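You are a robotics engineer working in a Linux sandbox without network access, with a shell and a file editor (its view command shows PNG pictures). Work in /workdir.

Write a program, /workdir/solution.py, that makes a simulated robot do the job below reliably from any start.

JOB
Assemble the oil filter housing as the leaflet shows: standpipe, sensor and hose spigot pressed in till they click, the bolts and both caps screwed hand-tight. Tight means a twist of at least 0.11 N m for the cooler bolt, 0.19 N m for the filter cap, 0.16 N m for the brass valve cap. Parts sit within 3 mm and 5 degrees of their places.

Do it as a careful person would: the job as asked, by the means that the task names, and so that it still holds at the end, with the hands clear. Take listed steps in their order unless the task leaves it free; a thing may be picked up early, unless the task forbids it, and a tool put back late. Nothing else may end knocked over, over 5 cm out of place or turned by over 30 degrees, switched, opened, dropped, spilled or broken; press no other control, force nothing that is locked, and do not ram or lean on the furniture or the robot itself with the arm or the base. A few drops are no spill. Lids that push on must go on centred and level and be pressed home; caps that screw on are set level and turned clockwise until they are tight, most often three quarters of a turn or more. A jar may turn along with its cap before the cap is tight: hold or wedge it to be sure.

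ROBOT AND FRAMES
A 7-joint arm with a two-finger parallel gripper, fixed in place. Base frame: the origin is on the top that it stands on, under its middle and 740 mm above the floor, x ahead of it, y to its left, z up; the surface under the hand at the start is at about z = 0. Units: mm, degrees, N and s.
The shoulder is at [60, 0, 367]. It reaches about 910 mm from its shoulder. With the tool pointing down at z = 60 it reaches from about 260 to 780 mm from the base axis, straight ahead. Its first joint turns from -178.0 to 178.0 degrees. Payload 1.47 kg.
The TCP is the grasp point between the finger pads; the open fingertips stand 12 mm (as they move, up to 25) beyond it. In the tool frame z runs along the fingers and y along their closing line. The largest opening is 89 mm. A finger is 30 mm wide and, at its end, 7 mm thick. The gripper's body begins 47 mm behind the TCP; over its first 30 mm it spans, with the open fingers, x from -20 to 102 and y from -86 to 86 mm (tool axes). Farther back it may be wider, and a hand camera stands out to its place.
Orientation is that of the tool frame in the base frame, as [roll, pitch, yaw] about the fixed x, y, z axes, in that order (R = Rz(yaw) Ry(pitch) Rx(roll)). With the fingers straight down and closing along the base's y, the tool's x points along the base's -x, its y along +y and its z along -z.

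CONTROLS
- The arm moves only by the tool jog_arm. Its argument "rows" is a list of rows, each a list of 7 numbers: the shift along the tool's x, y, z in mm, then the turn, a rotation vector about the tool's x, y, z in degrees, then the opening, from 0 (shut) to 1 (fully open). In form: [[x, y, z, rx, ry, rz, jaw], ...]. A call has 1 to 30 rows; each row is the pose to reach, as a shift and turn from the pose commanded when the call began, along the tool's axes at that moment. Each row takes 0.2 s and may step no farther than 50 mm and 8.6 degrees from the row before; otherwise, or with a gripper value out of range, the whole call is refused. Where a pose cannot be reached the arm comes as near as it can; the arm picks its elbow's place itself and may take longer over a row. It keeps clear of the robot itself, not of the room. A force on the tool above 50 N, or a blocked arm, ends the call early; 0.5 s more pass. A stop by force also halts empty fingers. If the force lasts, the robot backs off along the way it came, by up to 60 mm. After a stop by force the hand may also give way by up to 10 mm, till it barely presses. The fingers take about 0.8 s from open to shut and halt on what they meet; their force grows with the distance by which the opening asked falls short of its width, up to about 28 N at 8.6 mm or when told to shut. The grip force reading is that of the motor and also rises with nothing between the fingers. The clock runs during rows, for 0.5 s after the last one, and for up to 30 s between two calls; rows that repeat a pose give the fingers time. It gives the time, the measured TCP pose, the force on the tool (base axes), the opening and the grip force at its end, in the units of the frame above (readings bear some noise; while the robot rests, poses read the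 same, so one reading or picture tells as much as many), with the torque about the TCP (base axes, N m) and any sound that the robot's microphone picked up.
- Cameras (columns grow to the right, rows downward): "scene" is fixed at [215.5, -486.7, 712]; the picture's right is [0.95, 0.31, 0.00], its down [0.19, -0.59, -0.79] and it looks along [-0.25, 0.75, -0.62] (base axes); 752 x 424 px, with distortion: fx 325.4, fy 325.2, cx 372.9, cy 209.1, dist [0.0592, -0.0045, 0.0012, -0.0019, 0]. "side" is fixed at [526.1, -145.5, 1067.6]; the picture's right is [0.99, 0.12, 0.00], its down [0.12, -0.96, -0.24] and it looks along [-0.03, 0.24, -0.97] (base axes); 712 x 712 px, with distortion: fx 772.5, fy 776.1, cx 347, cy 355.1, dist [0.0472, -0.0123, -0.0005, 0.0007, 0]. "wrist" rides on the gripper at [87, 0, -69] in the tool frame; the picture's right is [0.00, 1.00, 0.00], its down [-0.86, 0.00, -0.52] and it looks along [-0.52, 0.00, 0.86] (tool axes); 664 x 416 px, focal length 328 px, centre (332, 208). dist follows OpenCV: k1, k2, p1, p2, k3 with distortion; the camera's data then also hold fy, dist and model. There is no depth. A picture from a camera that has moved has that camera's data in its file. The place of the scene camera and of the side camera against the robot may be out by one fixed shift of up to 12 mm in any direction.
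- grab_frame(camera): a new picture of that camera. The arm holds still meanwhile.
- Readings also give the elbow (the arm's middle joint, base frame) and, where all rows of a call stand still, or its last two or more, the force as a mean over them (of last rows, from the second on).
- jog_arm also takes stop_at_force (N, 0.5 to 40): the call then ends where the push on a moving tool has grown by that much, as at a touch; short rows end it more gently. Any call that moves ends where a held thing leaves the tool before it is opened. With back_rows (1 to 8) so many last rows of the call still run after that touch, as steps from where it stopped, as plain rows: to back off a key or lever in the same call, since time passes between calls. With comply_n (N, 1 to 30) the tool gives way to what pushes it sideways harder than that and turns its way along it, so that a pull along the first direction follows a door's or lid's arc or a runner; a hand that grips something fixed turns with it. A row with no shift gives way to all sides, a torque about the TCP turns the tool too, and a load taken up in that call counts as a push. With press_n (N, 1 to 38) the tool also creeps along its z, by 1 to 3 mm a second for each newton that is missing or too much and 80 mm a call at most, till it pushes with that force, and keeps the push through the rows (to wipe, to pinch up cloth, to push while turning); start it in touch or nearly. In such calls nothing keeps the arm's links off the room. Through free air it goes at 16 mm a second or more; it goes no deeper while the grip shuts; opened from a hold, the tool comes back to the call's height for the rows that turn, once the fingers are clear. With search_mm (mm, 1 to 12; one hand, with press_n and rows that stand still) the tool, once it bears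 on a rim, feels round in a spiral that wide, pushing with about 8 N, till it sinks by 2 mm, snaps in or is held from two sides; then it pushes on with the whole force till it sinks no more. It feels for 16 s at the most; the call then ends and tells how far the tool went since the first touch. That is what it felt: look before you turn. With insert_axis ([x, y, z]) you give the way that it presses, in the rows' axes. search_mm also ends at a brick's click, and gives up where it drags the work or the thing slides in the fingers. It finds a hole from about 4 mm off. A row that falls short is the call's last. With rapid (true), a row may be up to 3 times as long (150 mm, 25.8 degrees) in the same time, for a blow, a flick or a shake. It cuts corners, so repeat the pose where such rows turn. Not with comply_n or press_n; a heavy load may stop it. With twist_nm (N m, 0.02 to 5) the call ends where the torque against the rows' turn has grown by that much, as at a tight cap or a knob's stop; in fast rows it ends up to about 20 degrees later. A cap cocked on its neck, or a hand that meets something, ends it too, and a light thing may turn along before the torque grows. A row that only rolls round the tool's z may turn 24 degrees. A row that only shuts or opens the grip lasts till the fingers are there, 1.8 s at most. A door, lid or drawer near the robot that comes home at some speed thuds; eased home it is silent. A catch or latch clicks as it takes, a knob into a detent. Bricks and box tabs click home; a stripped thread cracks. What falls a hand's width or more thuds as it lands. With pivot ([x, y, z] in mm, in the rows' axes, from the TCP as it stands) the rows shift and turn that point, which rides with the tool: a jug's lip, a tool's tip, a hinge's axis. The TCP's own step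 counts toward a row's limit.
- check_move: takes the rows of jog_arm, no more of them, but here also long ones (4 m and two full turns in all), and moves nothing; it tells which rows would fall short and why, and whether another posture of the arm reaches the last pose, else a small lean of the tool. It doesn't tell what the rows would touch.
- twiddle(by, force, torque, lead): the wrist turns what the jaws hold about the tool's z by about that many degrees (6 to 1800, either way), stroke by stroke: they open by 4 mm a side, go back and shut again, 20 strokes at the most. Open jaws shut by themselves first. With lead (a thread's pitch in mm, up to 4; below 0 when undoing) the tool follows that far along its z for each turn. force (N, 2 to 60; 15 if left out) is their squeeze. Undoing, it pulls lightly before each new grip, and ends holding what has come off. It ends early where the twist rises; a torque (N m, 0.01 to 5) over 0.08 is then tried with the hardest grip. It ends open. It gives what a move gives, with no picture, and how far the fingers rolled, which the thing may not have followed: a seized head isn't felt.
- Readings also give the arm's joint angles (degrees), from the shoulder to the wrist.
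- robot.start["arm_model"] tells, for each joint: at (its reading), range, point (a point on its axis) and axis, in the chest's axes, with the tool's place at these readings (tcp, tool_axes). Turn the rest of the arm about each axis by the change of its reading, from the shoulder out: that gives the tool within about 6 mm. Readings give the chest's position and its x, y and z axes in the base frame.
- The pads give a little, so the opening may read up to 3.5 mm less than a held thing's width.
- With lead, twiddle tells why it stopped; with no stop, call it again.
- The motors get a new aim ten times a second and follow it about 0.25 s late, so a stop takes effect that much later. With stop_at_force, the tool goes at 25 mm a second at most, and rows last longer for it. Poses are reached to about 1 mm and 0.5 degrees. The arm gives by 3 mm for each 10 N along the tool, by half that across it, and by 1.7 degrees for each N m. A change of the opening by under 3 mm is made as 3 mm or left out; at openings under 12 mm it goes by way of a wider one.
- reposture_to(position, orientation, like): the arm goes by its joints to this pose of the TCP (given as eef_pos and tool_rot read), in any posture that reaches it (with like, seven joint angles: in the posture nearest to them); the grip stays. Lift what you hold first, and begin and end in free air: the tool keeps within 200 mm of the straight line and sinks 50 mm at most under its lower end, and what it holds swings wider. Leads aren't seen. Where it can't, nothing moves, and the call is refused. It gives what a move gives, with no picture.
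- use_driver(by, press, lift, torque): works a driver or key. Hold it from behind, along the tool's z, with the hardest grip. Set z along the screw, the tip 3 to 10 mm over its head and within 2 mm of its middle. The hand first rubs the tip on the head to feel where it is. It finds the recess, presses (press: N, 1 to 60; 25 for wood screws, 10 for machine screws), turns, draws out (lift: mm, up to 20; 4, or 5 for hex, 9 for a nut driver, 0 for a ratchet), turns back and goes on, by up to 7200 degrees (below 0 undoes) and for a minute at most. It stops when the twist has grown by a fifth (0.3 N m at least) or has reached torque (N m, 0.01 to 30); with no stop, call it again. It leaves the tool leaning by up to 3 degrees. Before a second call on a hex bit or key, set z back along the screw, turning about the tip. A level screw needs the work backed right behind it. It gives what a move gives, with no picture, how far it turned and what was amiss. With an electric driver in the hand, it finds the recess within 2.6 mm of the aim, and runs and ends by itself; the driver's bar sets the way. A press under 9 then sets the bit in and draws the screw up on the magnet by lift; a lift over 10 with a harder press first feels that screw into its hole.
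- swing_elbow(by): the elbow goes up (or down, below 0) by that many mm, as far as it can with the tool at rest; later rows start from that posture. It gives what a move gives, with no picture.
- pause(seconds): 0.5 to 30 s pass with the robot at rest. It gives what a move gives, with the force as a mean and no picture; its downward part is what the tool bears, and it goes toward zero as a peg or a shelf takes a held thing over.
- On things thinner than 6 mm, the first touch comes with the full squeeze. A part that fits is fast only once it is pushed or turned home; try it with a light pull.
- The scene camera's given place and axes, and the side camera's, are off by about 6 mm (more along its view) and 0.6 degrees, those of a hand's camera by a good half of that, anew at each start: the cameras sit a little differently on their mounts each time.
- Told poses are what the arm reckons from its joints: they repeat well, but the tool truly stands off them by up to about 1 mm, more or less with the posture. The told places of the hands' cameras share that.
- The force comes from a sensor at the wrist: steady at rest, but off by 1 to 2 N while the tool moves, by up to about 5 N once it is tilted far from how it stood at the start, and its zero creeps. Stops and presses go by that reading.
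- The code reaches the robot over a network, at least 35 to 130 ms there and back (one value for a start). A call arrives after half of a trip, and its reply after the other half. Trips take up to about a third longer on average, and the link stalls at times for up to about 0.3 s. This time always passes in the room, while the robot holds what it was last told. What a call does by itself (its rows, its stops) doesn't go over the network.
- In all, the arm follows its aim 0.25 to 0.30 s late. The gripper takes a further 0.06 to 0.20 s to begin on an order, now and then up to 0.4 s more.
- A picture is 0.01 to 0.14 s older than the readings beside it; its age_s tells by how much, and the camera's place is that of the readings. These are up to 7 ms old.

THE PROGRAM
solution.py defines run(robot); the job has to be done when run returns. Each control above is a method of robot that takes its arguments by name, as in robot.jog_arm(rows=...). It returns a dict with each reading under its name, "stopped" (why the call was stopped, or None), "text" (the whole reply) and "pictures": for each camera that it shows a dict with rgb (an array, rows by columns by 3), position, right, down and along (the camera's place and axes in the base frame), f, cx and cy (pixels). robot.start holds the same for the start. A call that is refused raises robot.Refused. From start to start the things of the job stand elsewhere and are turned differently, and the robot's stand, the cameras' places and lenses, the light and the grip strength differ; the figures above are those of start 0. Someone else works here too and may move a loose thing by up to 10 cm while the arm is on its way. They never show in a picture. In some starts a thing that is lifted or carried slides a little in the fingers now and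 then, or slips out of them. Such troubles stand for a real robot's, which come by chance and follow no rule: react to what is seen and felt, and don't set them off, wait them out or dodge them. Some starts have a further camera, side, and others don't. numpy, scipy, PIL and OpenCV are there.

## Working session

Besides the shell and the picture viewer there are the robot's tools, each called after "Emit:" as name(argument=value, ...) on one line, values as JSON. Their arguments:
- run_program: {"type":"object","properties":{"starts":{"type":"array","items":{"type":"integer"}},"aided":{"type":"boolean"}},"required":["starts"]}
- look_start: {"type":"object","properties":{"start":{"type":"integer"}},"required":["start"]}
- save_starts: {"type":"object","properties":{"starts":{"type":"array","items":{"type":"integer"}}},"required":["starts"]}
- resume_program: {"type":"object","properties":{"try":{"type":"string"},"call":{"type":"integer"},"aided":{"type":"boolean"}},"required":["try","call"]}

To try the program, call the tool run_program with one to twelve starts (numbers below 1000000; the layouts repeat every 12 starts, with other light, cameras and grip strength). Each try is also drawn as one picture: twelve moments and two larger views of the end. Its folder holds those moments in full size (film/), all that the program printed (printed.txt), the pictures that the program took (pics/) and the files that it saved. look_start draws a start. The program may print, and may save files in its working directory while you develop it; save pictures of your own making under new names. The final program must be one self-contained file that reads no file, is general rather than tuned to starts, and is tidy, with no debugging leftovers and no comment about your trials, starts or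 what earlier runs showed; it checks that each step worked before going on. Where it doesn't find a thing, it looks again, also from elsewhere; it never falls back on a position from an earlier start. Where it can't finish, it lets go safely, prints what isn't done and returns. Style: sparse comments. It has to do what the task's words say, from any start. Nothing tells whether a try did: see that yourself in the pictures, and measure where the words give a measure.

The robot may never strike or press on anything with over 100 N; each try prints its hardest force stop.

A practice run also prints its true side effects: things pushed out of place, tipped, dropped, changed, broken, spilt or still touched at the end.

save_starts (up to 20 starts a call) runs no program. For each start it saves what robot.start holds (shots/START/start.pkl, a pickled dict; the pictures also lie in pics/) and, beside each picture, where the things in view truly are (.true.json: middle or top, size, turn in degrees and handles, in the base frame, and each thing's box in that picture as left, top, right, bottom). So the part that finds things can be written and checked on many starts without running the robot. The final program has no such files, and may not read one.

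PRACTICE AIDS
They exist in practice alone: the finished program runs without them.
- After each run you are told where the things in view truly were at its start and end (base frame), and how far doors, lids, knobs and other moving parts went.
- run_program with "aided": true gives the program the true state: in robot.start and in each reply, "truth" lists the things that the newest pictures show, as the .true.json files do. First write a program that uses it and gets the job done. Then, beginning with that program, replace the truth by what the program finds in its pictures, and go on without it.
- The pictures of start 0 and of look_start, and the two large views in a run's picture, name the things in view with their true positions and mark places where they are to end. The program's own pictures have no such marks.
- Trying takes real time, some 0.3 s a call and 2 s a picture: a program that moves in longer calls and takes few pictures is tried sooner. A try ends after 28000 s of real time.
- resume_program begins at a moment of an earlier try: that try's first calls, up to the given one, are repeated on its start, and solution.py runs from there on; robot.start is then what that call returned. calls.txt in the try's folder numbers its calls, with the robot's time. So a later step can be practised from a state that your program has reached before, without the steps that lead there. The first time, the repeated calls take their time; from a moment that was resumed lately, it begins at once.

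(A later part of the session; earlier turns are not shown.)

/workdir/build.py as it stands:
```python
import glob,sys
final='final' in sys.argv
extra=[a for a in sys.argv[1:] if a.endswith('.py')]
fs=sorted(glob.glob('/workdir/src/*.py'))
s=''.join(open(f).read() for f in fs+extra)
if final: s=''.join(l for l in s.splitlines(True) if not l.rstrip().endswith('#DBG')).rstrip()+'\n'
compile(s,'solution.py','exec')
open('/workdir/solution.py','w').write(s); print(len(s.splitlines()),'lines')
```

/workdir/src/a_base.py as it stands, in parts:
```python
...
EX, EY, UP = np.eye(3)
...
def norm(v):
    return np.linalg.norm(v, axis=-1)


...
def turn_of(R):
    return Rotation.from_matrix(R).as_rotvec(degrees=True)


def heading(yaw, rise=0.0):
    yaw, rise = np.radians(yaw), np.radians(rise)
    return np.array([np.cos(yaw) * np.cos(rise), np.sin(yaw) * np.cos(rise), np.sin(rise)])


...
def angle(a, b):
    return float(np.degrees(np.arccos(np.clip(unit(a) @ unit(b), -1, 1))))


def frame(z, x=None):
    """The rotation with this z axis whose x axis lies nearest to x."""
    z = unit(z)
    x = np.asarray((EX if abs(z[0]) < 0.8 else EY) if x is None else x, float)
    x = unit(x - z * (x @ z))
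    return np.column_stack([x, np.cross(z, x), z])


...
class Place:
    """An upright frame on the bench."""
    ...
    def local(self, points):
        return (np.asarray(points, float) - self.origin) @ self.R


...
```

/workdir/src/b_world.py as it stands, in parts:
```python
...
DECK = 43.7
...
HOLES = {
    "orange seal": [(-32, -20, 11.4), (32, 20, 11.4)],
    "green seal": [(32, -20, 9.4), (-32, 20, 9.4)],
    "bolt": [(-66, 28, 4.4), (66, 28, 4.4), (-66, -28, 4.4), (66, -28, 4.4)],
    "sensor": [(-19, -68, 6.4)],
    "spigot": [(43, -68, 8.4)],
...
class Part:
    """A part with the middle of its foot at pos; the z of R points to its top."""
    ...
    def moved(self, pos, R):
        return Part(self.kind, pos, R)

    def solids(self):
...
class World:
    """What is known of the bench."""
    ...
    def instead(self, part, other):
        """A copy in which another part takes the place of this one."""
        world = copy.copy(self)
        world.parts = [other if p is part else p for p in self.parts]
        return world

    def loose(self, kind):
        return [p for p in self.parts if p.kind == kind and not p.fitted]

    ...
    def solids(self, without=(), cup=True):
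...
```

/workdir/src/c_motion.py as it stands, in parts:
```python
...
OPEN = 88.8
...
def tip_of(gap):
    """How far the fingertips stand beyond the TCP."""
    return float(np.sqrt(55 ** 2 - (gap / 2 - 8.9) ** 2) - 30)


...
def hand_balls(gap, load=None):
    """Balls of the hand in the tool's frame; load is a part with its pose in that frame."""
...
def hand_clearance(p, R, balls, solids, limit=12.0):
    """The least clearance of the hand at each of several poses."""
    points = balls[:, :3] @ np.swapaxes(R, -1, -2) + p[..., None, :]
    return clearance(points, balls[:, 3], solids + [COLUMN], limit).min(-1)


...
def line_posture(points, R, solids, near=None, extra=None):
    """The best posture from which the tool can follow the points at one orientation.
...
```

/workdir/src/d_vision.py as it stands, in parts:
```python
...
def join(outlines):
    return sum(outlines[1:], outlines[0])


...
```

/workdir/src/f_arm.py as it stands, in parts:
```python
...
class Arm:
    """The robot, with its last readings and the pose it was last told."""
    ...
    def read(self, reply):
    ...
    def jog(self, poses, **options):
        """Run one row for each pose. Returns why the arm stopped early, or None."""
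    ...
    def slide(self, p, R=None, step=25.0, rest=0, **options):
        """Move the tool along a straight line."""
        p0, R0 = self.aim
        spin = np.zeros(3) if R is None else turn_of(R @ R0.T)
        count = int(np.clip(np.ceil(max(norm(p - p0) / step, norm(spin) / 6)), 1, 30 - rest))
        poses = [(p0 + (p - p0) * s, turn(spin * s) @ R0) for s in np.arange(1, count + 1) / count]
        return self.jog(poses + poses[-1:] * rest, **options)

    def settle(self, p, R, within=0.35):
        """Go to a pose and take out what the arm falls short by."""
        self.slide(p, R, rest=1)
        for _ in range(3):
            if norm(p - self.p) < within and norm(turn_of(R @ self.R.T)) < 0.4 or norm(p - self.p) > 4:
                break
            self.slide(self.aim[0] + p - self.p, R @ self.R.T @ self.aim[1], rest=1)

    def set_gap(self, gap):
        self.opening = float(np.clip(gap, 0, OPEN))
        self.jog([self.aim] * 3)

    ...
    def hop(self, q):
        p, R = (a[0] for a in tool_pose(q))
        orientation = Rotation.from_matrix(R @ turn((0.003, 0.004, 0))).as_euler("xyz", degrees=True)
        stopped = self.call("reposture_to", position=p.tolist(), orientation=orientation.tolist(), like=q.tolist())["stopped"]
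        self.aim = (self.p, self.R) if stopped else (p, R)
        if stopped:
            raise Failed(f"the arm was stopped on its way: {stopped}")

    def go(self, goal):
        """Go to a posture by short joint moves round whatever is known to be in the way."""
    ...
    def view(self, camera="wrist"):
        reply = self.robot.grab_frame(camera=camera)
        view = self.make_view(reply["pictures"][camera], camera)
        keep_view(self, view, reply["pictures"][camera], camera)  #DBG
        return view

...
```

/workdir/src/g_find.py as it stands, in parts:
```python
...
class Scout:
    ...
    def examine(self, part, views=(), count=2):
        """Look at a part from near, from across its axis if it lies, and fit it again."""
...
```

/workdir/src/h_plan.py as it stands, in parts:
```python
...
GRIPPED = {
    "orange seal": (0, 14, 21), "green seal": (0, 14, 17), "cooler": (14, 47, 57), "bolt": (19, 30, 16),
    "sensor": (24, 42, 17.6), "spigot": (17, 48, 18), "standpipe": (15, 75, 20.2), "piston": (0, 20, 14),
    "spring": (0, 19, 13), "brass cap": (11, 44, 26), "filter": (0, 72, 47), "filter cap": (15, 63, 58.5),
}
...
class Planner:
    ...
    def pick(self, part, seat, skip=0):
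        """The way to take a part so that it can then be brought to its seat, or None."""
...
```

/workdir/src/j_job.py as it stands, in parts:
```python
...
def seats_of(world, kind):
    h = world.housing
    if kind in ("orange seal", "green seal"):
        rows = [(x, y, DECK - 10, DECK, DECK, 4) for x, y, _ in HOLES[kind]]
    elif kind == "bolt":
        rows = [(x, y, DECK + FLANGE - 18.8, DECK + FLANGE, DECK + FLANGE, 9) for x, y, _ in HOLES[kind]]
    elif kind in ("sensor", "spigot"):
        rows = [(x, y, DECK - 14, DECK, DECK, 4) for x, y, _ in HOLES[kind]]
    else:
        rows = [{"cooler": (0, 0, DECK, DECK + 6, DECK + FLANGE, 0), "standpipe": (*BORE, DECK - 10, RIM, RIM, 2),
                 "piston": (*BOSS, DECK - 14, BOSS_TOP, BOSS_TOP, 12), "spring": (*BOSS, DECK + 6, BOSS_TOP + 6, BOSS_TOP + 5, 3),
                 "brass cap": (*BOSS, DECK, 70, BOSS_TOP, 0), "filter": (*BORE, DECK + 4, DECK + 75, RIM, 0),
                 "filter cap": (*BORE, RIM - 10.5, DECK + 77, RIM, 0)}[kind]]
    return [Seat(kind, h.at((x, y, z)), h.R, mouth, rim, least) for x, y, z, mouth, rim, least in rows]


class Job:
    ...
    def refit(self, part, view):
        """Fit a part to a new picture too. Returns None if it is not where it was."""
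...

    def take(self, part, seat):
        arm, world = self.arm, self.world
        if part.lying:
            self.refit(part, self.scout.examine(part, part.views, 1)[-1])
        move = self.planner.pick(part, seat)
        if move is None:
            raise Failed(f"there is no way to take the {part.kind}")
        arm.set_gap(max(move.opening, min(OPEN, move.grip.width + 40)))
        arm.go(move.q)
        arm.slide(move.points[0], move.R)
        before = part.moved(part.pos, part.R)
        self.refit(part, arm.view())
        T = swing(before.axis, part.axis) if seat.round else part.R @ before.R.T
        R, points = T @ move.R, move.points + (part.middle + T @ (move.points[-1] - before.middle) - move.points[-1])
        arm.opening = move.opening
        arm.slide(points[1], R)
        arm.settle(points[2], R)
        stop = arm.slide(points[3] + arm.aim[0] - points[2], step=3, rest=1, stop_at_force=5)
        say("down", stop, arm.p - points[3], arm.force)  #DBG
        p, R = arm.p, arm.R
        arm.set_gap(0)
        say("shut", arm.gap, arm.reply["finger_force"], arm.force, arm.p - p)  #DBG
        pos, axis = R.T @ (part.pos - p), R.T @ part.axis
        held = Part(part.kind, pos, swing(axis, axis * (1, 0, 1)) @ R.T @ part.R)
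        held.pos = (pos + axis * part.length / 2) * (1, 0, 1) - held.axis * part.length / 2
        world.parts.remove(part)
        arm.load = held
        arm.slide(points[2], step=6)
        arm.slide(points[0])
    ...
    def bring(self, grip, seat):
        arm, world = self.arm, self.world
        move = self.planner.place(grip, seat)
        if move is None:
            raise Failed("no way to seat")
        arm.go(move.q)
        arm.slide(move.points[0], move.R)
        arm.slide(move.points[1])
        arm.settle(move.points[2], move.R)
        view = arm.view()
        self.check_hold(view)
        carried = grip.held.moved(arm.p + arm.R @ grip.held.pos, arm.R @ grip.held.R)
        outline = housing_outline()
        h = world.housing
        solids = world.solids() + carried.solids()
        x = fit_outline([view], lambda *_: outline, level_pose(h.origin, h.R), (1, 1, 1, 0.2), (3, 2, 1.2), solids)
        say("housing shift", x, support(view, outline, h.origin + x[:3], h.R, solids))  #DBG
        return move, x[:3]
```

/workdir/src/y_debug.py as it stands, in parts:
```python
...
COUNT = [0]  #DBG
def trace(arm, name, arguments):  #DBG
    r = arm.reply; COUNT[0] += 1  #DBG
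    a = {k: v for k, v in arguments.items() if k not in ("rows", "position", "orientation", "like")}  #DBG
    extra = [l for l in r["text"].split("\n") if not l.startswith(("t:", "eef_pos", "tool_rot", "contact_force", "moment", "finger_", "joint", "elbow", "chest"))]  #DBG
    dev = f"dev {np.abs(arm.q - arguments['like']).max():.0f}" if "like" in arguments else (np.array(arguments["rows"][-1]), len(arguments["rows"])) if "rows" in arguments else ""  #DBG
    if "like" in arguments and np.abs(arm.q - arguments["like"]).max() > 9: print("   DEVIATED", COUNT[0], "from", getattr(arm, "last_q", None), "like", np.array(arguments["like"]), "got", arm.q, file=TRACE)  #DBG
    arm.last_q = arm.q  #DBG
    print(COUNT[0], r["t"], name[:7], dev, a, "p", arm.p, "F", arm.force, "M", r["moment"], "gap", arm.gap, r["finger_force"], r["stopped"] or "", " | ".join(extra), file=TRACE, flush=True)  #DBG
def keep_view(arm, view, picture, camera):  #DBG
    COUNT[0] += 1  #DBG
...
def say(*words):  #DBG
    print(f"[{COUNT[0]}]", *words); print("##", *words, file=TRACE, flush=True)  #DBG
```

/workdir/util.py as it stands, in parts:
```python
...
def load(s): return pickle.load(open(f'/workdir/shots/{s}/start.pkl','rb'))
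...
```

View /workdir/runs/013_start17/film.png

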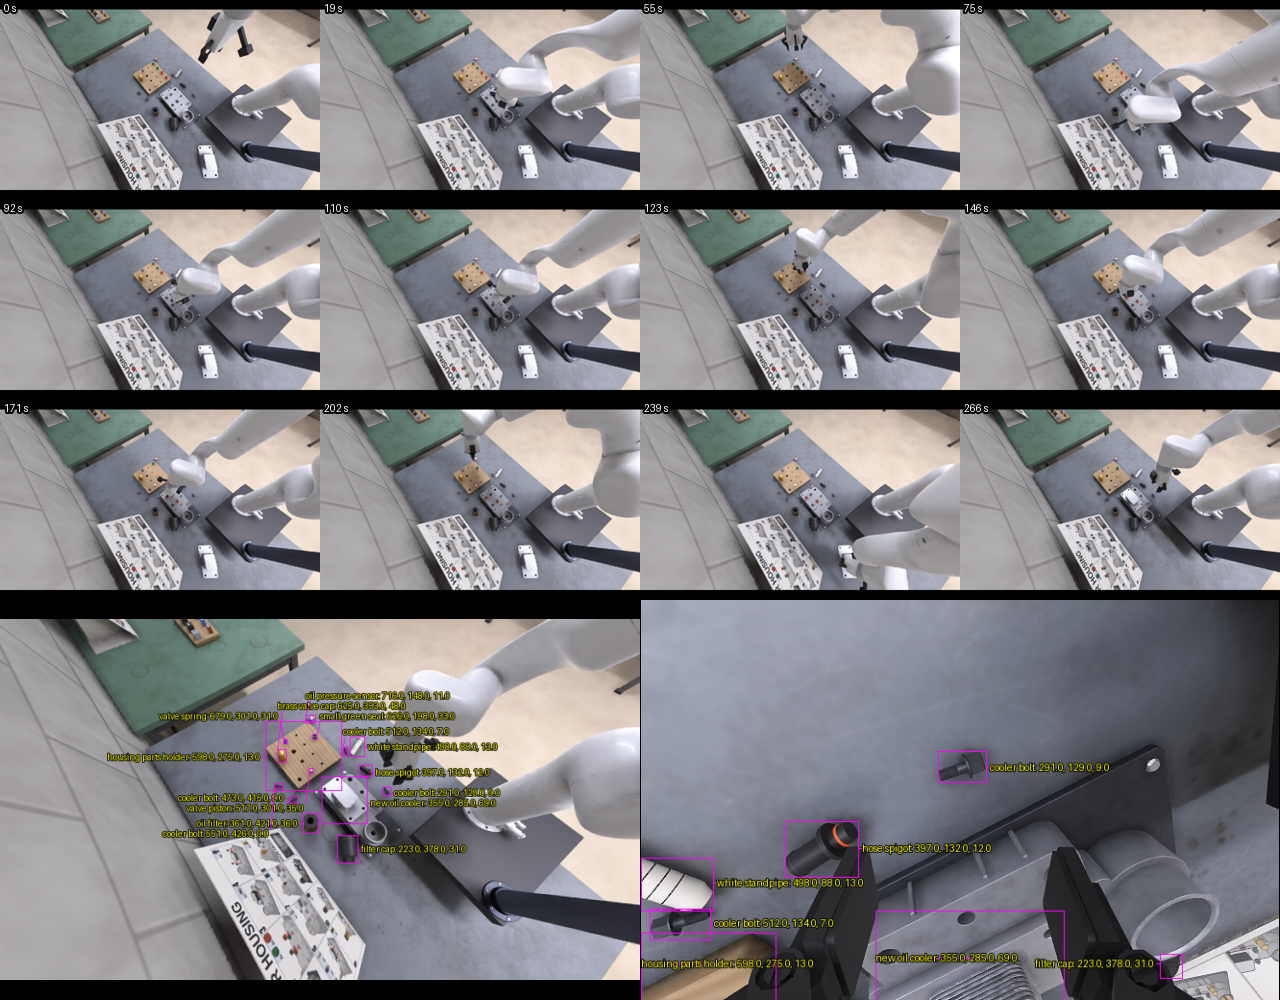

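```bash
cd /workdir; sed -n '/## refit orange/,/## refit green/p' runs/013_start17/trace.txt | grep -v repostu | cut -c1-420 | head -60
```

```text
## refit orange seal 0.92 [ 0.52 -0.09  0.  ] 0.0
##    -> [516.99 196.39  33.  ] rise 90.0 0.9 4
45 80.0 jog_arm (array([ 0.16, -0.18, 25.  , -0.  , -0.  ,  0.  ,  0.39]), 2) {} p [516.5 195.7  92.6] F [-0.1 -0.1  0.3] M [0.01, -0.02, 0.0] gap 34.8 0.1  
46 81.0 jog_arm (array([ 0.01, -0.  , 25.  ,  0.  , -0.  , -0.  ,  0.39]), 2) {} p [516.9 196.3  67.4] F [ 0.5 -0.5  0.2] M [0.08, 0.07, -0.01] gap 34.8 0.0  
47 82.5 jog_arm (array([ 0.  , -0.  ,  8.  ,  0.  ,  0.  ,  0.  ,  0.39]), 4) {'stop_at_force': 5} p [517.  196.5  59.7] F [-0.4 -0.1  0.5] M [0.02, -0.05, -0.01] gap 34.8 0.1  
## down None [0.   0.11 0.22] [-0.4 -0.1  0.5]
48 84.1 jog_arm (array([0., 0., 0., 0., 0., 0., 0.]), 3) {} p [517.2 196.6  60.3] F [ 0.3 -0.1  1.9] M [0.02, -0.01, -0.01] gap 13.6 28.3  mean force: [-0.01, -0.11, 1.22]
## shut 13.6 28.3 [ 0.3 -0.1  1.9] [0.2 0.1 0.6]
49 85.2 jog_arm (array([-0.,  0., -8.,  0.,  0.,  0.,  0.]), 2) {} p [516.4 195.8  67.7] F [ 0.3 -0.6  0. ] M [0.08, 0.05, -0.01] gap 13.6 28.0  
50 86.3 jog_arm (array([ -0.01,   0.  , -50.  ,   0.  ,   0.  ,   0.  ,   0.  ]), 2) {} p [516.8 195.9 117.7] F [ 0.3 -0.2 -0.1] M [0.03, 0.04, 0.0] gap 13.6 27.7  
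## lifted 13.6 [ 0.3 -0.2 -0.1]
52 88.7 jog_arm (array([-0.,  0.,  0., -0., -0., -0.,  0.]), 1) {} p [322.3 264.8 121.9] F [-0.1 -0.3  0.2] M [0.03, -0.01, 0.0] gap 13.6 28.1  mean force: [-0.04, -0.23, 0.28]
53 89.5 jog_arm (array([-0.  ,  0.  , 18.15,  0.  ,  0.  ,  0.  ,  0.  ]), 1) {} p [322.3 264.6 103.8] F [ 0.  -0.4  0.3] M [0.04, 0.0, -0.02] gap 13.6 27.9  
54 90.6 jog_arm (array([-0.  ,  0.  , 18.15,  0.  ,  0.  ,  0.  ,  0.  ]), 2) {} p [322.5 264.7  85.4] F [-0.1 -0.5  0.4] M [0.06, -0.02, -0.01] gap 13.6 28.2  
55 91.6 jog_arm (array([ 0.32, -0.21,  0.  , -0.1 , -0.19, -0.28,  0.  ]), 2) {} p [322.4 264.7  85.3] F [-0.2 -0.4  0.1] M [0.05, -0.03, 0.0] gap 13.6 28.1  
56 92.6 jog_arm (array([ 0.42, -0.23, -0.1 , -0.1 , -0.19,  0.22,  0.  ]), 2) {} p [323.6 264.3  85.3] F [-0.1 -0.2  0.4] M [0.02, -0.02, -0.01] gap 13.6 28.3  
57 93.7 jog_arm (array([-0.85, -0.32, -0.09,  0.2 ,  0.51,  0.22,  0.  ]), 2) {} p [322.4 264.9  85.3] F [ 0.3 -0.3 -0.1] M [0.03, 0.05, -0.01] gap 13.6 28.2  
58 picture 18 wrist
## in hand [ 0.98 -0.01  1.03  0.04] (0.6905938386917114, 0.21875)
## housing shift [ 0.36  0.01 -0.15  0.03] (1.0, 0.647887323943662)
59 94.8 jog_arm (array([ 0.47,  0.66,  0.2 , -0.  , -0.14, -0.17,  0.  ]), 2) {} p [323.2 264.5  85.4] F [ 0.3 -0.4  0.4] M [0.05, 0.05, -0.01] gap 13.6 27.9  
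60 97.0 jog_arm (array([-0.  ,  0.  , 15.54,  0.  ,  0.  ,  0.  ,  0.  ]), 10) {'stop_at_force': 6} p [324.  265.1  75.8] F [ 1.5  1.1 -1.7] M [-0.01, 0.03, 0.0] gap 13.2 27.0 stopped in row 7: the force on the tool changed by as much as was asked; the commanded pose now lies on the row's line, as far along as the tool got stopped in row 7: the force on the tool changed by as much as was asked; the commanded pose now
## insert orange seal stopped in row 7: the force on the tool changed by as much as was asked; the commanded pose now lies on the row's line, as far along as the tool got foot [-30.72 -19.64  42.1 ] F [ 1.5  1.1 -1.7] gap 13.2
61 98.4 jog_arm (array([0.  , 0.  , 0.  , 0.  , 0.  , 0.  , 0.25]), 3) {} p [323.5 264.4  76.7] F [-0.1 -0.6  0.6] M [0.08, -0.01, -0.01] gap 22.8 0.1  mean force: [0.32, -0.19, -0.06]
62 99.4 jog_arm (array([-1.  ,  0.53, -9.6 ,  0.  ,  0.  ,  0.  ,  0.25]), 2) {} p [321.7 264.   86.4] F [-0.1 -0.5  0.2] M [0.08, -0.03, -0.01] gap 22.8 0.0  
63 100.6 jog_arm (array([  0.13,  -0.13, -36.3 ,   0.  ,   0.  ,   0.  ,   0.25]), 2) {} p [322.3 264.  122.9] F [-0.1 -0.2  0. ] M [0.03, -0.02, 0.0] gap 22.8 0.0  
64 picture 19 wrist
## TRUTH [([-32.0, -19.8, 46.0], 0, [39.0, 54.0])]
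66 102.5 jog_arm (array([0., 0., 0., 0., 0., 0., 0.]), 3) {} p [322.3 264.1 122.7] F [-0.2 -0.1  0. ] M [0.02, -0.04, -0.01] gap 0.0 22.9  mean force: [-0.28, -0.22, 0.04]
68 104.9 jog_arm (array([ 0., -0., 30.,  0.,  0.,  0.,  0.]), 3) {} p [322.9 265.1  92.6] F [-0.1 -0.3  0.5] M [0.04, -0.01, -0.01] gap 0.0 23.1  
69 107.0 jog_arm (array([ 0.,  0., 28.,  0.,  0.,  0.,  0.]), 11) {'stop_at_force': 3} p [322.4 264.9  77.6] F [-0.3 -0.2  0.6] M [0.02, -0.02, -0.02] gap 0.0 22.0 stopped in row 7: the force on the tool changed by as much as was asked; the commanded pose now lies on the row's line, as far along as the tool got stopped in row 7: the force on the tool changed by as much as was asked; the commanded pose now lies on the
## touch stopped in row 7: the force on the tool changed by as much as was asked; the commanded pose now lies on the row's line, as far along as the tool got tip z 53.32486757270876 [-0.3 -0.2  0.6]
70 109.7 jog_arm (array([0., 0., 0., 0., 0., 0., 0.]), 10) {'press_n': 5} p [322.4 264.9  77.5] F [-1.5 -1.7  5.8] M [0.02, 0.01, -0.01] gap 0.0 22.4  mean force: [-1.37, -1.41, 5.02]
## press 5 None tip z 53.22486757270877 [-1.5 -1.7  5.8] 
71 112.5 jog_arm (array([0., 0., 0., 0., 0., 0., 0.]), 10) {'press_n': 15} p [323.3 265.9  75. ] F [-0.5 -0.9  4.2] M [0.0, 0.06, 0.0] gap 0.0 21.8 stopped in row 10: the force on the tool passed its limit at 50 N (the readings are from after the stop); the commanded pose is now the measured one mean force: [-3.33, -3.55, 13.03] | stops so far: 1, the hardest at 50 N | stopped in row 10: the force on the tool passed 
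## press 15 stopped in row 10: the force on the tool passed its limit at 50 N (the readings are from after the stop); the commanded pose is now the measured one tip z 50.72486757270877 [-0.5 -0.9  4.2] 
72 113.8 jog_arm (array([ -0.26,   1.19, -47.7 ,   0.  ,   0.  ,   0.  ,   0.  ]), 2) {} p [322.  264.3 120.9] F [-0.1 -0.4  0.1] M [0.05, -0.01, -0.01] gap 0.0 22.4  stops so far: 1, the hardest at 50 N
## TRUTH [([-32.0, -19.8, 45.0], 0, [38.0, 52.0])]
74 116.1 jog_arm (array([0.  , 0.  , 0.  , 0.  , 0.  , 0.  , 0.69]), 3) {} p [322.2 264.4 120.7] F [-0.1 -0.4  0.2] M [0.06, -0.02, -0.01] gap 61.2 0.1  mean force: [0.03, -0.41, 0.19] | stops so far: 1, the hardest at 50 N
76 120.1 jog_arm (array([-0.  ,  0.  ,  0.  , -0.  , -0.  ,  0.  ,  0.69]), 1) {} p [571.3 196.7 117.4] F [-0.4 -0.2  0.2] M [0.03, -0.06, -0.01] gap 61.2 0.1  mean force: [-0.06, -0.08, 0.11] | stops so far: 1, the hardest at 50 N
77 picture 20 wrist
## refit orange seal 0.91 [0.16 0.22 0.  ] 0.0
##    -> [571.25 196.51  33.  ] rise 90.0 0.88 4
78 121.7 jog_arm (array([ 0.09, -0.13, 25.  ,  0.  ,  0.  , -0.  ,  0.39]), 1) {} p [571.  196.3  92.8] F [ 0.2 -0.4  0.1] M [0.05, 0.03, -0.01] gap 35.2 0.1  stops so far: 1, the hardest at 50 N
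79 122.7 jog_arm (array([ 0.  ,  0.  , 25.  ,  0.  ,  0.  , -0.  ,  0.39]), 2) {} p [570.9 196.6  67.4] F [ 0.  -0.5  0.5] M [0.07, -0.01, -0.01] gap 35.2 0.1  stops so far: 1, the hardest at 50 N
80 123.7 jog_arm (array([ 0.36, -0.01, -0.08, -0.1 ,  0.1 ,  0.18,  0.39]), 2) {} p [571.5 195.7  67.6] F [-0.1 -0.6  0.1] M [0.08, -0.02, -0.02] gap 35.2 0.1  stops so far: 1, the hardest at 50 N
81 124.8 jog_arm (array([-0.45, -0.72,  0.12,  0.1 , -0.2 , -0.22,  0.39]), 2) {} p [571.3 197.8  67.6] F [-0.1 -0.3  0.6] M [0.05, -0.01, -0.02] gap 35.2 0.1  stops so far: 1, the hardest at 50 N
82 125.8 jog_arm (array([ 0.29,  1.26,  0.12,  0.  , -0.2 , -0.22,  0.39]), 2) {} p [571.5 196.1  67.4] F [ 0.  -0.2  0.4] M [0.03, -0.01, -0.02] gap 35.2 0.2  stops so far: 1, the hardest at 50 N
83 127.2 jog_arm (array([0.04, 0.  , 8.  , 0.  , 0.  , 0.  , 0.39]), 4) {'stop_at_force': 5} p [571.1 195.8  59.5] F [ 0.1 -0.3  0.4] M [0.04, 0.0, 0.0] gap 35.2 0.1  stops so far: 1, the hardest at 50 N
## down None [-0.15 -0.71  0.02] [ 0.1 -0.3  0.4]
84 128.9 jog_arm (array([0., 0., 0., 0., 0., 0., 0.]), 3) {} p [571.4 195.9  60. ] F [0.3 0.  1.7] M [0.02, -0.01, -0.01] gap 14.0 27.8  mean force: [-0.1, -0.2, 1.17] | stops so far: 1, the hardest at 50 N
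## shut 14.0 27.8 [0.3 0.  1.7] [0.3 0.1 0.5]
85 129.9 jog_arm (array([-0.24, -0.53, -8.16,  0.  ,  0.  ,  0.  ,  0.  ]), 2) {} p [571.1 196.1  67.3] F [-0.1 -0.2  0.3] M [0.04, -0.02, -0.01] gap 14.0 27.8  stops so far: 1, the hardest at 50 N
86 130.9 jog_arm (array([ -0.27,  -0.01, -50.  ,   0.  ,   0.  ,   0.  ,   0.  ]), 2) {} p [571.1 196.3 117.8] F [-0.2  0.   0.7] M [-0.01, -0.03, -0.01] gap 14.0 27.5  stops so far: 1, the hardest at 50 N
## lifted 14.0 [-0.2  0.   0.7]
88 133.4 jog_arm (array([-0.,  0.,  0., -0., -0., -0.,  0.]), 1) {} p [387.  304.9 121.6] F [-0.2 -0.2  0.3] M [0.03, -0.02, -0.01] gap 14.0 27.8  mean force: [0.01, -0.22, 0.19] | stops so far: 1, the hardest at 50 N
89 134.2 jog_arm (array([ 0.09,  0.  , 18.15,  0.  ,  0.  ,  0.  ,  0.  ]), 1) {} p [387.  304.9 103.9] F [-0.2 -0.5 -0.1] M [0.05, -0.04, -0.02] gap 14.0 27.3  stops so far: 1, the hardest at 50 N
90 135.2 jog_arm (array([ 0.09,  0.  , 18.15, -0.  ,  0.  , -0.  ,  0.  ]), 2) {} p [387.  304.9  85.4] F [ 0.1 -0.3  0.7] M [0.03, 0.01, -0.01] gap 14.0 28.3  stops so far: 1, the hardest at 50 N
91 picture 21 wrist
## in hand [ 0.53 -0.03  0.69  0.08] (0.8938546776771545, 0.1875)
```

```bash
cd /workdir; cat > x_noise.py <<'E'
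def run(robot):
    world=World(); arm=Arm(robot,world)
    R=frame(-UP,-EX); p=np.array([400,100,250.])
    f=line_posture(np.array([p+UP*10,p]),R,[],arm.q)
    arm.go(f[0][-1])
    def rec(name,fn,n):
        E=[]
        for i in range(n):
            fn(i); E.append(np.r_[arm.p-arm.aim[0],turn_of(arm.R@arm.aim[1].T)])
        E=np.array(E); print(name,'std',E.std(0),'mean',E.mean(0)); print('  x',E[:,0].round(1).tolist()); print('  y',E[:,1].round(1).tolist())
    rec('1row z5',lambda i:arm.slide(p+UP*5*(i%2)),12)
    rec('5row z5',lambda i:arm.slide(p+UP*5*(i%2),step=1),12)
    rec('rest z5',lambda i:arm.slide(p+UP*5*(i%2),rest=6),12)
    rec('z.05',lambda i:arm.slide(p+UP*.05*(i%2)),10)
    rec('z.2',lambda i:arm.slide(p+UP*.2*(i%2)),10)
    rec('z.5',lambda i:arm.slide(p+UP*.5*(i%2)),10)
    rec('z.3 ramp',lambda i:arm.slide(p+UP*.3*i),12)
    rec('z1',lambda i:arm.slide(p+UP*1*(i%2)),10)
    rec('stopf',lambda i:arm.slide(p+UP*5*(i%2),step=1,stop_at_force=5),12)
    rec('hop',lambda i:arm.hop(f[0][i%2]),12)
    def pr(i):
        arm.slide(p); a=arm.p; arm.jog([arm.aim]*3,press_n=3); print('   press drift',arm.p-a)
    rec('press',pr,6)
    def cm(i):
        arm.slide(p); a=arm.p; arm.slide(p-UP*10,step=2,comply_n=3); print('   comply drift',arm.p-a)
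    rec('comply',cm,6)
    print(arm.reply.keys())
E
python3 build.py x_noise.py
```

```text
2027 lines
```

Emit:
run_program(starts=[17], aided=true)

```text
start 17: the program ran to its end; ended at 156 s after 137 calls; force stops 0; side effects: none; picture: runs/014_start17/film.png
truly, at the start (base frame, mm): large orange seal middle [517.0, 197.0, 33.0], turned 0.0 degrees; small green seal middle [625.0, 197.0, 33.0], turned 0.0 degrees; small green seal middle [679.0, 197.0, 33.0], turned 0.0 degrees; large orange seal middle [571.0, 197.0, 33.0], turned 0.0 degrees; new oil cooler middle [-43.0, 356.0, 24.0], turned 145.0 degrees; oil filter middle [361.0, 421.0, 36.0], turned -143.0 degrees; valve piston middle [517.0, 301.0, 35.0], turned 0.0 degrees; valve spring middle [679.0, 301.0, 31.0], turned 0.0 degrees; cooler bolt middle [512.0, 134.0, 7.0], turned 81.0 degrees; cooler bolt middle [291.0, 129.0, 9.0], turned 172.0 degrees; cooler bolt middle [473.0, 415.0, 9.0], turned 97.0 degrees; cooler bolt middle [551.0, 426.0, 9.0], turned -143.0 degrees; white standpipe middle [498.0, 88.0, 13.0], turned -171.0 degrees; filter cap middle [223.0, 378.0, 31.0], turned 144.0 degrees; brass valve cap middle [625.0, 353.0, 48.0], turned 0.0 degrees; oil pressure sensor middle [716.0, 148.0, 11.0], turned 83.0 degrees
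truly, at the end (base frame, mm): large orange seal middle [517.0, 197.0, 33.0], turned 0.0 degrees; small green seal middle [625.0, 197.0, 33.0], turned 0.0 degrees; small green seal middle [679.0, 197.0, 33.0], turned 0.0 degrees; large orange seal middle [571.0, 197.0, 33.0], turned 0.0 degrees; new oil cooler middle [-43.0, 356.0, 24.0], turned 145.0 degrees; oil filter middle [361.0, 421.0, 36.0], turned -143.0 degrees; valve piston middle [517.0, 301.0, 35.0], turned 0.0 degrees; valve spring middle [679.0, 301.0, 31.0], turned 0.0 degrees; cooler bolt middle [512.0, 134.0, 7.0], turned 81.0 degrees; cooler bolt middle [291.0, 129.0, 9.0], turned 172.0 degrees; cooler bolt middle [473.0, 415.0, 9.0], turned 97.0 degrees; cooler bolt middle [551.0, 426.0, 9.0], turned -143.0 degrees; white standpipe middle [498.0, 88.0, 13.0], turned -171.0 degrees; filter cap middle [223.0, 378.0, 31.0], turned 144.0 degrees; brass valve cap middle [625.0, 353.0, 48.0], turned 0.0 degrees; oil pressure sensor middle [716.0, 148.0, 11.0], turned 83.0 degrees
  x [0.4, 0.0, -0.1, 0.1, 0.3, 0.3, 0.3, -0.3, 0.1, -0.3, 0.4, 0.0]
  y [-0.4, -0.5, -0.8, 0.1, 0.0, 0.2, 0.1, 0.0, 0.1, 0.0, 0.0, 0.1]
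z.05 std [0.03 0.   0.08 0.   0.03 0.  ] mean [ 0.49  0.1   0.14  0.1   0.11 -0.  ]
  x [0.4, 0.5, 0.5, 0.5, 0.5, 0.5, 0.5, 0.5, 0.5, 0.5]
  y [0.1, 0.1, 0.1, 0.1, 0.1, 0.1, 0.1, 0.1, 0.1, 0.1]
z.2 std [0.  0.  0.1 0.  0.  0. ] mean [ 0.5  0.1  0.1  0.1  0.1 -0. ]
  x [0.5, 0.5, 0.5, 0.5, 0.5, 0.5, 0.5, 0.5, 0.5, 0.5]
  y [0.1, 0.1, 0.1, 0.1, 0.1, 0.1, 0.1, 0.1, 0.1, 0.1]
z.5 std [0.   0.   0.25 0.   0.   0.  ] mean [ 0.5   0.1  -0.05  0.1   0.1  -0.  ]
  x [0.5, 0.5, 0.5, 0.5, 0.5, 0.5, 0.5, 0.5, 0.5, 0.5]
  y [0.1, 0.1, 0.1, 0.1, 0.1, 0.1, 0.1, 0.1, 0.1, 0.1]
z.3 ramp std [0.1  0.06 0.29 0.   0.   0.  ] mean [ 0.4   0.07 -0.13  0.1   0.1  -0.  ]
  x [0.5, 0.5, 0.5, 0.3, 0.3, 0.3, 0.5, 0.5, 0.5, 0.3, 0.3, 0.3]
  y [0.1, 0.1, 0.1, 0.1, 0.0, 0.0, 0.2, 0.1, 0.1, 0.1, 0.0, 0.0]
z1 std [0.09 0.1  0.16 0.   0.05 0.  ] mean [ 0.2   0.1  -0.07  0.1   0.15 -0.  ]
  x [0.3, 0.4, 0.2, 0.2, 0.2, 0.1, 0.1, 0.2, 0.2, 0.1]
  y [0.1, 0.2, 0.1, 0.0, -0.1, 0.1, 0.2, 0.0, 0.2, 0.2]
stopf std [0.19 0.19 0.21 0.   0.04 0.  ] mean [-0.12 -0.04 -0.18  0.1   0.12 -0.  ]
  x [0.2, 0.0, 0.0, -0.4, 0.0, -0.2, 0.0, -0.2, 0.1, -0.4, -0.2, -0.3]
  y [0.1, -0.4, 0.0, -0.1, 0.0, -0.2, 0.0, -0.1, 0.3, 0.0, 0.2, -0.3]
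hop std [0.26 0.28 0.25 0.03 0.04 0.05] mean [ 0.01 -0.04 -0.08  0.11  0.13  0.04]
  x [0.0, 0.1, -0.7, -0.1, 0.1, 0.1, 0.1, 0.4, 0.0, 0.3, 0.0, -0.2]
  y [0.4, -0.1, -0.3, -0.1, 0.2, -0.1, 0.6, -0.1, -0.1, -0.3, -0.3, -0.3]
   press drift [-0.1 -0.2 -3.6]
   press drift [-0.2  0.1 -2.8]
   press drift [-0.1 -0.2 -4.2]
   press drift [-0.3 -0.4 -4. ]
   press drift [ 0.   0.1 -3.5]
   press drift [-0.3 -0.1 -3.1]
press std [0. 0. 0. 0. 0. 0.] mean [0. 0. 0. 0. 0. 0.]
  x [0.0, 0.0, 0.0, 0.0, 0.0, 0.0]
  y [0.0, 0.0, 0.0, 0.0, 0.0, 0.0]
   comply drift [ 0.1  0.2 -9.5]
   comply drift [  0.1   0.6 -10. ]
   comply drift [  0.2   0.  -10.5]
   comply drift [ -0.7   0.5 -10. ]
   comply drift [ -0.4   0.1 -11. ]
   comply drift [ -0.2   0.  -10.5]
comply std [0.26 0.33 0.16 0.   0.04 0.  ] mean [-0.42 -0.23 -0.08  0.    0.08  0.  ]
  x [-0.2, -0.1, -0.2, -0.6, -0.6, -0.8]
  y [0.0, 0.1, -0.1, 0.0, -0.7, -0.7]
dict_keys(['stopped', 'text', 't', 'eef_pos', 'tool_rot', 'contact_force', 'moment', 'finger_gap', 'finger_force', 'joint angles', 'elbow', "joints allow a turn about the tool's z of", 'chest position', 'chest axes', 'truth', 'pictures'])
```

```bash
cd /workdir; head -9 runs/014_start17/printed.txt; sed -n '40,62p' runs/014_start17/trace.txt | cut -c1-140
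```

```text
1row z5 std [0.21 0.24 0.17 0.   0.   0.05] mean [-0.13 -0.13 -0.05  0.1   0.1   0.03]
  x [0.0, -0.2, -0.1, -0.3, 0.2, -0.1, -0.4, -0.4, -0.2, -0.4, 0.2, 0.1]
  y [-0.4, 0.3, -0.2, -0.5, -0.4, -0.2, 0.0, -0.1, 0.0, -0.2, 0.3, -0.1]
5row z5 std [0.22 0.33 0.23 0.   0.03 0.  ] mean [ 0.12 -0.12 -0.17  0.1   0.11 -0.  ]
  x [0.3, 0.0, -0.2, -0.1, -0.3, 0.4, 0.2, 0.2, 0.3, 0.1, 0.1, 0.4]
  y [0.0, -0.2, 0.5, 0.2, -0.3, 0.2, -0.3, -0.6, -0.3, -0.5, -0.4, 0.3]
rest z5 std [0.24 0.29 0.33 0.   0.   0.  ] mean [ 0.1  -0.09 -0.03  0.1   0.1  -0.  ]
  x [0.4, 0.0, -0.1, 0.1, 0.3, 0.3, 0.3, -0.3, 0.1, -0.3, 0.4, 0.0]
  y [-0.4, -0.5, -0.8, 0.1, 0.0, 0.2, 0.1, 0.0, 0.1, 0.0, 0.0, 0.1]
40 58.2 jog_arm (array([-0.  ,  0.  ,  0.05,  0.  ,  0.  ,  0.  ,  1.  ]), 1) {} p [400.5 100.1 250.2] F [-0.2  0.1  0.3] M [-0.02, -0.04, -
41 59.1 jog_arm (array([ 0.  , -0.  , -0.05,  0.  ,  0.  ,  0.  ,  1.  ]), 1) {} p [400.5 100.1 250.2] F [-0.4  0.2  0.2] M [-0.04, -0.08, 0
42 59.9 jog_arm (array([-0.  ,  0.  ,  0.05,  0.  ,  0.  ,  0.  ,  1.  ]), 1) {} p [400.5 100.1 250.2] F [-0.4  0.2  0. ] M [-0.03, -0.06, 0
43 60.8 jog_arm (array([ 0.  , -0.  , -0.05,  0.  ,  0.  ,  0.  ,  1.  ]), 1) {} p [400.5 100.1 250.2] F [-0.3  0.1  0.1] M [-0.03, -0.06, -
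44 61.6 jog_arm (array([-0.  ,  0.  ,  0.05,  0.  ,  0.  ,  0.  ,  1.  ]), 1) {} p [400.5 100.1 250.2] F [-0.2  0.3  0.3] M [-0.06, -0.03, -
45 62.4 jog_arm (array([ 0.  , -0.  , -0.05,  0.  ,  0.  ,  0.  ,  1.  ]), 1) {} p [400.5 100.1 250.2] F [-0.5  0.   0.2] M [0.0, -0.09, -0.
46 63.3 jog_arm (array([-0.  ,  0.  ,  0.05,  0.  ,  0.  ,  0.  ,  1.  ]), 1) {} p [400.5 100.1 250.2] F [-0.3  0.1  0.4] M [-0.02, -0.04, -
47 64.1 jog_arm (array([ 0.  , -0.  , -0.05,  0.  ,  0.  ,  0.  ,  1.  ]), 1) {} p [400.5 100.1 250.2] F [-0.2  0.3  0.3] M [-0.06, -0.02, -
48 64.9 jog_arm (array([-0.  ,  0.  ,  0.05,  0.  ,  0.  ,  0.  ,  1.  ]), 1) {} p [400.5 100.1 250.2] F [-0.3  0.1  0.4] M [-0.02, -0.04, -
49 65.8 jog_arm (array([ 0. , -0. , -0.2,  0. ,  0. ,  0. ,  1. ]), 1) {} p [400.5 100.1 250.2] F [-0.1  0.2  0.2] M [-0.03, -0.03, -0.01] g
50 66.6 jog_arm (array([-0. ,  0. ,  0.2,  0. ,  0. ,  0. ,  1. ]), 1) {} p [400.5 100.1 250.2] F [-0.3  0.2  0.3] M [-0.04, -0.06, -0.01] g
51 67.4 jog_arm (array([ 0. , -0. , -0.2,  0. ,  0. ,  0. ,  1. ]), 1) {} p [400.5 100.1 250.2] F [-0.1  0.1  0.3] M [-0.02, -0.03, -0.01] g
52 68.3 jog_arm (array([-0. ,  0. ,  0.2,  0. ,  0. ,  0. ,  1. ]), 1) {} p [400.5 100.1 250.2] F [-0.3 -0.1  0. ] M [0.01, -0.05, 0.0] gap 
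53 69.1 jog_arm (array([ 0. , -0. , -0.2,  0. ,  0. ,  0. ,  1. ]), 1) {} p [400.5 100.1 250.2] F [-0.3  0.2  0.3] M [-0.04, -0.05, 0.0] gap
54 69.9 jog_arm (array([-0. ,  0. ,  0.2,  0. ,  0. ,  0. ,  1. ]), 1) {} p [400.5 100.1 250.2] F [-0.1  0.   0.2] M [0.0, -0.03, -0.01] gap
55 70.8 jog_arm (array([ 0. , -0. , -0.2,  0. ,  0. ,  0. ,  1. ]), 1) {} p [400.5 100.1 250.2] F [-0.2  0.1  0.1] M [-0.02, -0.03, -0.01] g
56 71.6 jog_arm (array([-0. ,  0. ,  0.2,  0. ,  0. ,  0. ,  1. ]), 1) {} p [400.5 100.1 250.2] F [-0.2  0.   0.1] M [-0.01, -0.03, 0.0] gap
57 72.5 jog_arm (array([ 0. , -0. , -0.2,  0. ,  0. ,  0. ,  1. ]), 1) {} p [400.5 100.1 250.2] F [-0.1 -0.1  0.1] M [0.01, -0.02, -0.01] ga
58 73.3 jog_arm (array([-0. ,  0. ,  0.2,  0. ,  0. ,  0. ,  1. ]), 1) {} p [400.5 100.1 250.2] F [-0.3  0.1  0. ] M [-0.02, -0.06, -0.01] g
59 74.1 jog_arm (array([ 0. , -0. , -0.5,  0. ,  0. ,  0. ,  1. ]), 1) {} p [400.5 100.1 250.2] F [-0.2  0.2  0. ] M [-0.04, -0.03, 0.0] gap
60 75.0 jog_arm (array([-0. ,  0. ,  0.5,  0. ,  0. ,  0. ,  1. ]), 1) {} p [400.5 100.1 250.2] F [-0.2  0.   0.1] M [-0.01, -0.03, -0.01] g
61 75.8 jog_arm (array([ 0. , -0. , -0.5,  0. ,  0. ,  0. ,  1. ]), 1) {} p [400.5 100.1 250.2] F [-0.2  0.1  0.2] M [-0.01, -0.04, -0.01] g
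62 76.7 jog_arm (array([-0. ,  0. ,  0.5,  0. ,  0. ,  0. ,  1. ]), 1) {} p [400.5 100.1 250.2] F [-0.2 -0.1  0.1] M [0.02, -0.04, -0.01] ga
```

```bash
cd /workdir
python3 - <<'E'
p='/workdir/src/y_debug.py'; s=open(p).read()
s=s.replace('''    arm.last_q = arm.q  #DBG
''','''    arm.last_q = arm.q  #DBG
    with open("state.pkl", "ab") as f: pickle.dump(dict(call=COUNT[0], mount=arm.mount, opening=arm.opening, load=arm.load and (arm.load.kind, arm.load.pos, arm.load.R), places=[w and (w.origin, w.yaw) for w in (arm.world.housing, arm.world.rack, arm.world.leaflet)], parts=[(w.kind, w.pos, w.R, w.fitted) for w in arm.world.parts]), f)  #DBG
''')
s=s.replace('''"joint", "elbow", "chest"))]''','''"joint", "elbow", "chest", "stop", "truth"))]''').replace('''r["stopped"] or "", " | ".join(extra)''','''(r["stopped"] or "")[:110], " | ".join(extra)''')
s+='''def restore(job, run, call):  #DBG
    import glob  #DBG
    folder = glob.glob(f"/workdir/runs/{run}*")[0]; d = None  #DBG
    for name in ("views.pkl", "state.pkl"):  #DBG
        try:  #DBG
            with open(f"{folder}/{name}", "rb") as f:  #DBG
                while True:  #DBG
                    e = pickle.load(f)  #DBG
                    if e["call"] <= call + 1 and (d is None or e["call"] >= d["call"]): d = e  #DBG
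        except (EOFError, FileNotFoundError): pass  #DBG
    w, arm = job.world, job.arm; COUNT[0] = call  #DBG
    w.housing, w.rack, w.leaflet = [p and Place(*p) for p in d["places"]]; arm.mount = d["mount"]  #DBG
    for k, p, R, fitted in d["parts"]: w.parts.append(Part(k, p, R)); w.parts[-1].fitted = fitted  #DBG
    arm.load = d["load"] and Part(*d["load"]); arm.opening = d.get("opening", arm.gap)  #DBG
'''
open(p,'w').write(s)
p='/workdir/src/f_arm.py'; s=open(p).read()
old=s[s.index('    def settle('):s.index('    def set_gap(')]
s=s.replace(old,'')
open(p,'w').write(s)
p='/workdir/src/j_job.py'; s=open(p).read()
s=s.replace('arm.settle(points[2], R)','arm.slide(points[2], R)').replace('arm.settle(move.points[2], move.R)','arm.slide(move.points[2], move.R, rest=1)')
s=s.replace("points[3] + arm.aim[0] - points[2], step","points[3], step")
s=s.replace("arm.set_gap(0)","arm.set_gap(move.grip.width - 3 if 'seal' in part.kind or part.kind == 'spring' else 0)")
s=s.replace("def take(self, part, seat):","def take(self, part, seat, move=None):").replace("        if part.lying:\n            self.refit(part, self.scout.examine(part, part.views, 1)[-1])\n        move = self.planner.pick(part, seat)","        if part.lying:\n            self.refit(part, self.scout.examine(part, part.views, 1)[-1])\n        move = self.planner.pick(part, seat)")
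s=s.replace("DECK - 10, DECK, DECK, 4) for x, y, _ in HOLES[kind]]","DECK - 6, DECK, DECK, 2) for x, y, _ in HOLES[kind]]")
open(p,'w').write(s)
E
cat > x_lab.py <<'E'
NAMES={'cooler bolt':'bolt','white standpipe':'standpipe','oil pressure sensor':'sensor','filter cap':'filter cap','oil filter':'filter','new oil cooler':'cooler','large orange seal':'orange seal','small green seal':'green seal','valve piston':'piston','valve spring':'spring','brass valve cap':'brass cap','hose spigot':'spigot'}
def tell(job,kind):
    h=job.world.housing
    r=job.arm.robot.grab_frame(camera='side'); COUNT[0]+=1
    say('TRUTH',[(h.local(t['centre']).round(1).tolist(),t.get('tilt'),t.get('yaw'),t.get('foot_top_z')) for t in r.get('truth',[]) if NAMES.get(t['name'])==kind and norm(h.local(t['centre'])[:2]-(-50,-20))<140])
def extra(arm):
    return ' | '.join(l for l in arm.reply['text'].split('\n') if not l.startswith(("t:", "eef_pos", "tool_rot", "contact_force", "moment", "finger_", "joint", "elbow", "chest","mean","stop","truth")))[:300]
def ramp(job,z_of,most,n=30,step=1.):
    arm=job.arm; p=arm.aim[0]; out=[]
    for i in range(n):
        p=p-UP*step; stop=arm.slide(p,rest=2)
        out.append(f'{z_of():.1f}:{arm.force[2]:.0f}/{norm(arm.force[:2]):.0f}'+(' STOP' if stop else '')+(' '+extra(arm) if extra(arm) else ''))
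        if arm.force[2]>most or stop: break
    say('ramp',' '.join(out))
def probe(job,kind,seats=None,force=6,more=0):
    arm,world=job.arm,job.world
    seats=[s for s in seats_of(world,kind) if all(norm((p.pos-s.part.pos)[:2])>5 for p in world.fitted(kind))]
    part,seat=next((p,s) for s in seats for p in world.loose(kind) if job.planner.pick(p,s))
    grip=job.take(part,seat)
    say('grip lean',round(angle(grip.held.axis,-UP)),'held',grip.held.pos)
    move,shift=job.bring(grip,seat)
    shift[2]=0
    arm.slide(move.points[2]+shift-UP*4,move.R)
    ramp(job,lambda:(arm.p+arm.R@grip.held.pos)[2],force,int(move.points[2][2]-4-move.points[3][2]+.5)+more)
    say('insert',kind,'foot',world.housing.local(arm.p+arm.R@grip.held.pos),'F',arm.force,'gap',arm.gap)
    arm.aim=(arm.p,arm.R)
    arm.set_gap(min(OPEN,max(grip.width,GRIPPED[kind][2])+8)); arm.load=None
    arm.slide(move.points[2],step=8); arm.slide(move.points[0])
    p=seat.part.moved(seat.part.pos,seat.part.R); p.fitted=True; world.parts.append(p)
    arm.view(); tell(job,kind)
    return p
def above(job,part,gap,p,yaws=range(0,360,15)):
    arm,world=job.arm,job.world
    best=None; solids=world.solids([part])
    for yaw in yaws:
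        R=frame(-UP,heading(yaw))
        if hand_clearance(p,R,hand_balls(gap),solids)<.2: continue
        f=line_posture(np.array([p+UP*60,p]),R,solids,arm.q)
        if f and (best is None or f[1]<best[0]): best=(f[1],R,f[0][0])
    arm.set_gap(gap); arm.go(best[2]); return best[1]
def press(job,part,force,over=8):
    arm=job.arm
    p=part.pos+UP*(part.length+tip_of(0))
    R=above(job,part,0,p); arm.slide(p+UP*over,R)
    ramp(job,lambda:arm.p[2]-tip_of(0),force,over+18)
    arm.slide(p+UP*60); tell(job,part.kind)
E
cat > x_e1.py <<'E'
def run(robot):
    job=Job(robot); world=job.world; restore(job,'013',43)
    for kind in ('orange seal','orange seal','green seal'):
        p=probe(job,kind); press(job,p,35,5)
E
python3 build.py x_lab.py x_e1.py; sed -n '38,44p' runs/013_start17/calls.txt
```

```text
2057 lines
38 70.7 s reposture_to
39 70.8 s grab_frame
40 72.7 s jog_arm
41 75.3 s reposture_to
42 77.9 s reposture_to
43 78.8 s jog_arm
44 78.9 s grab_frame
```

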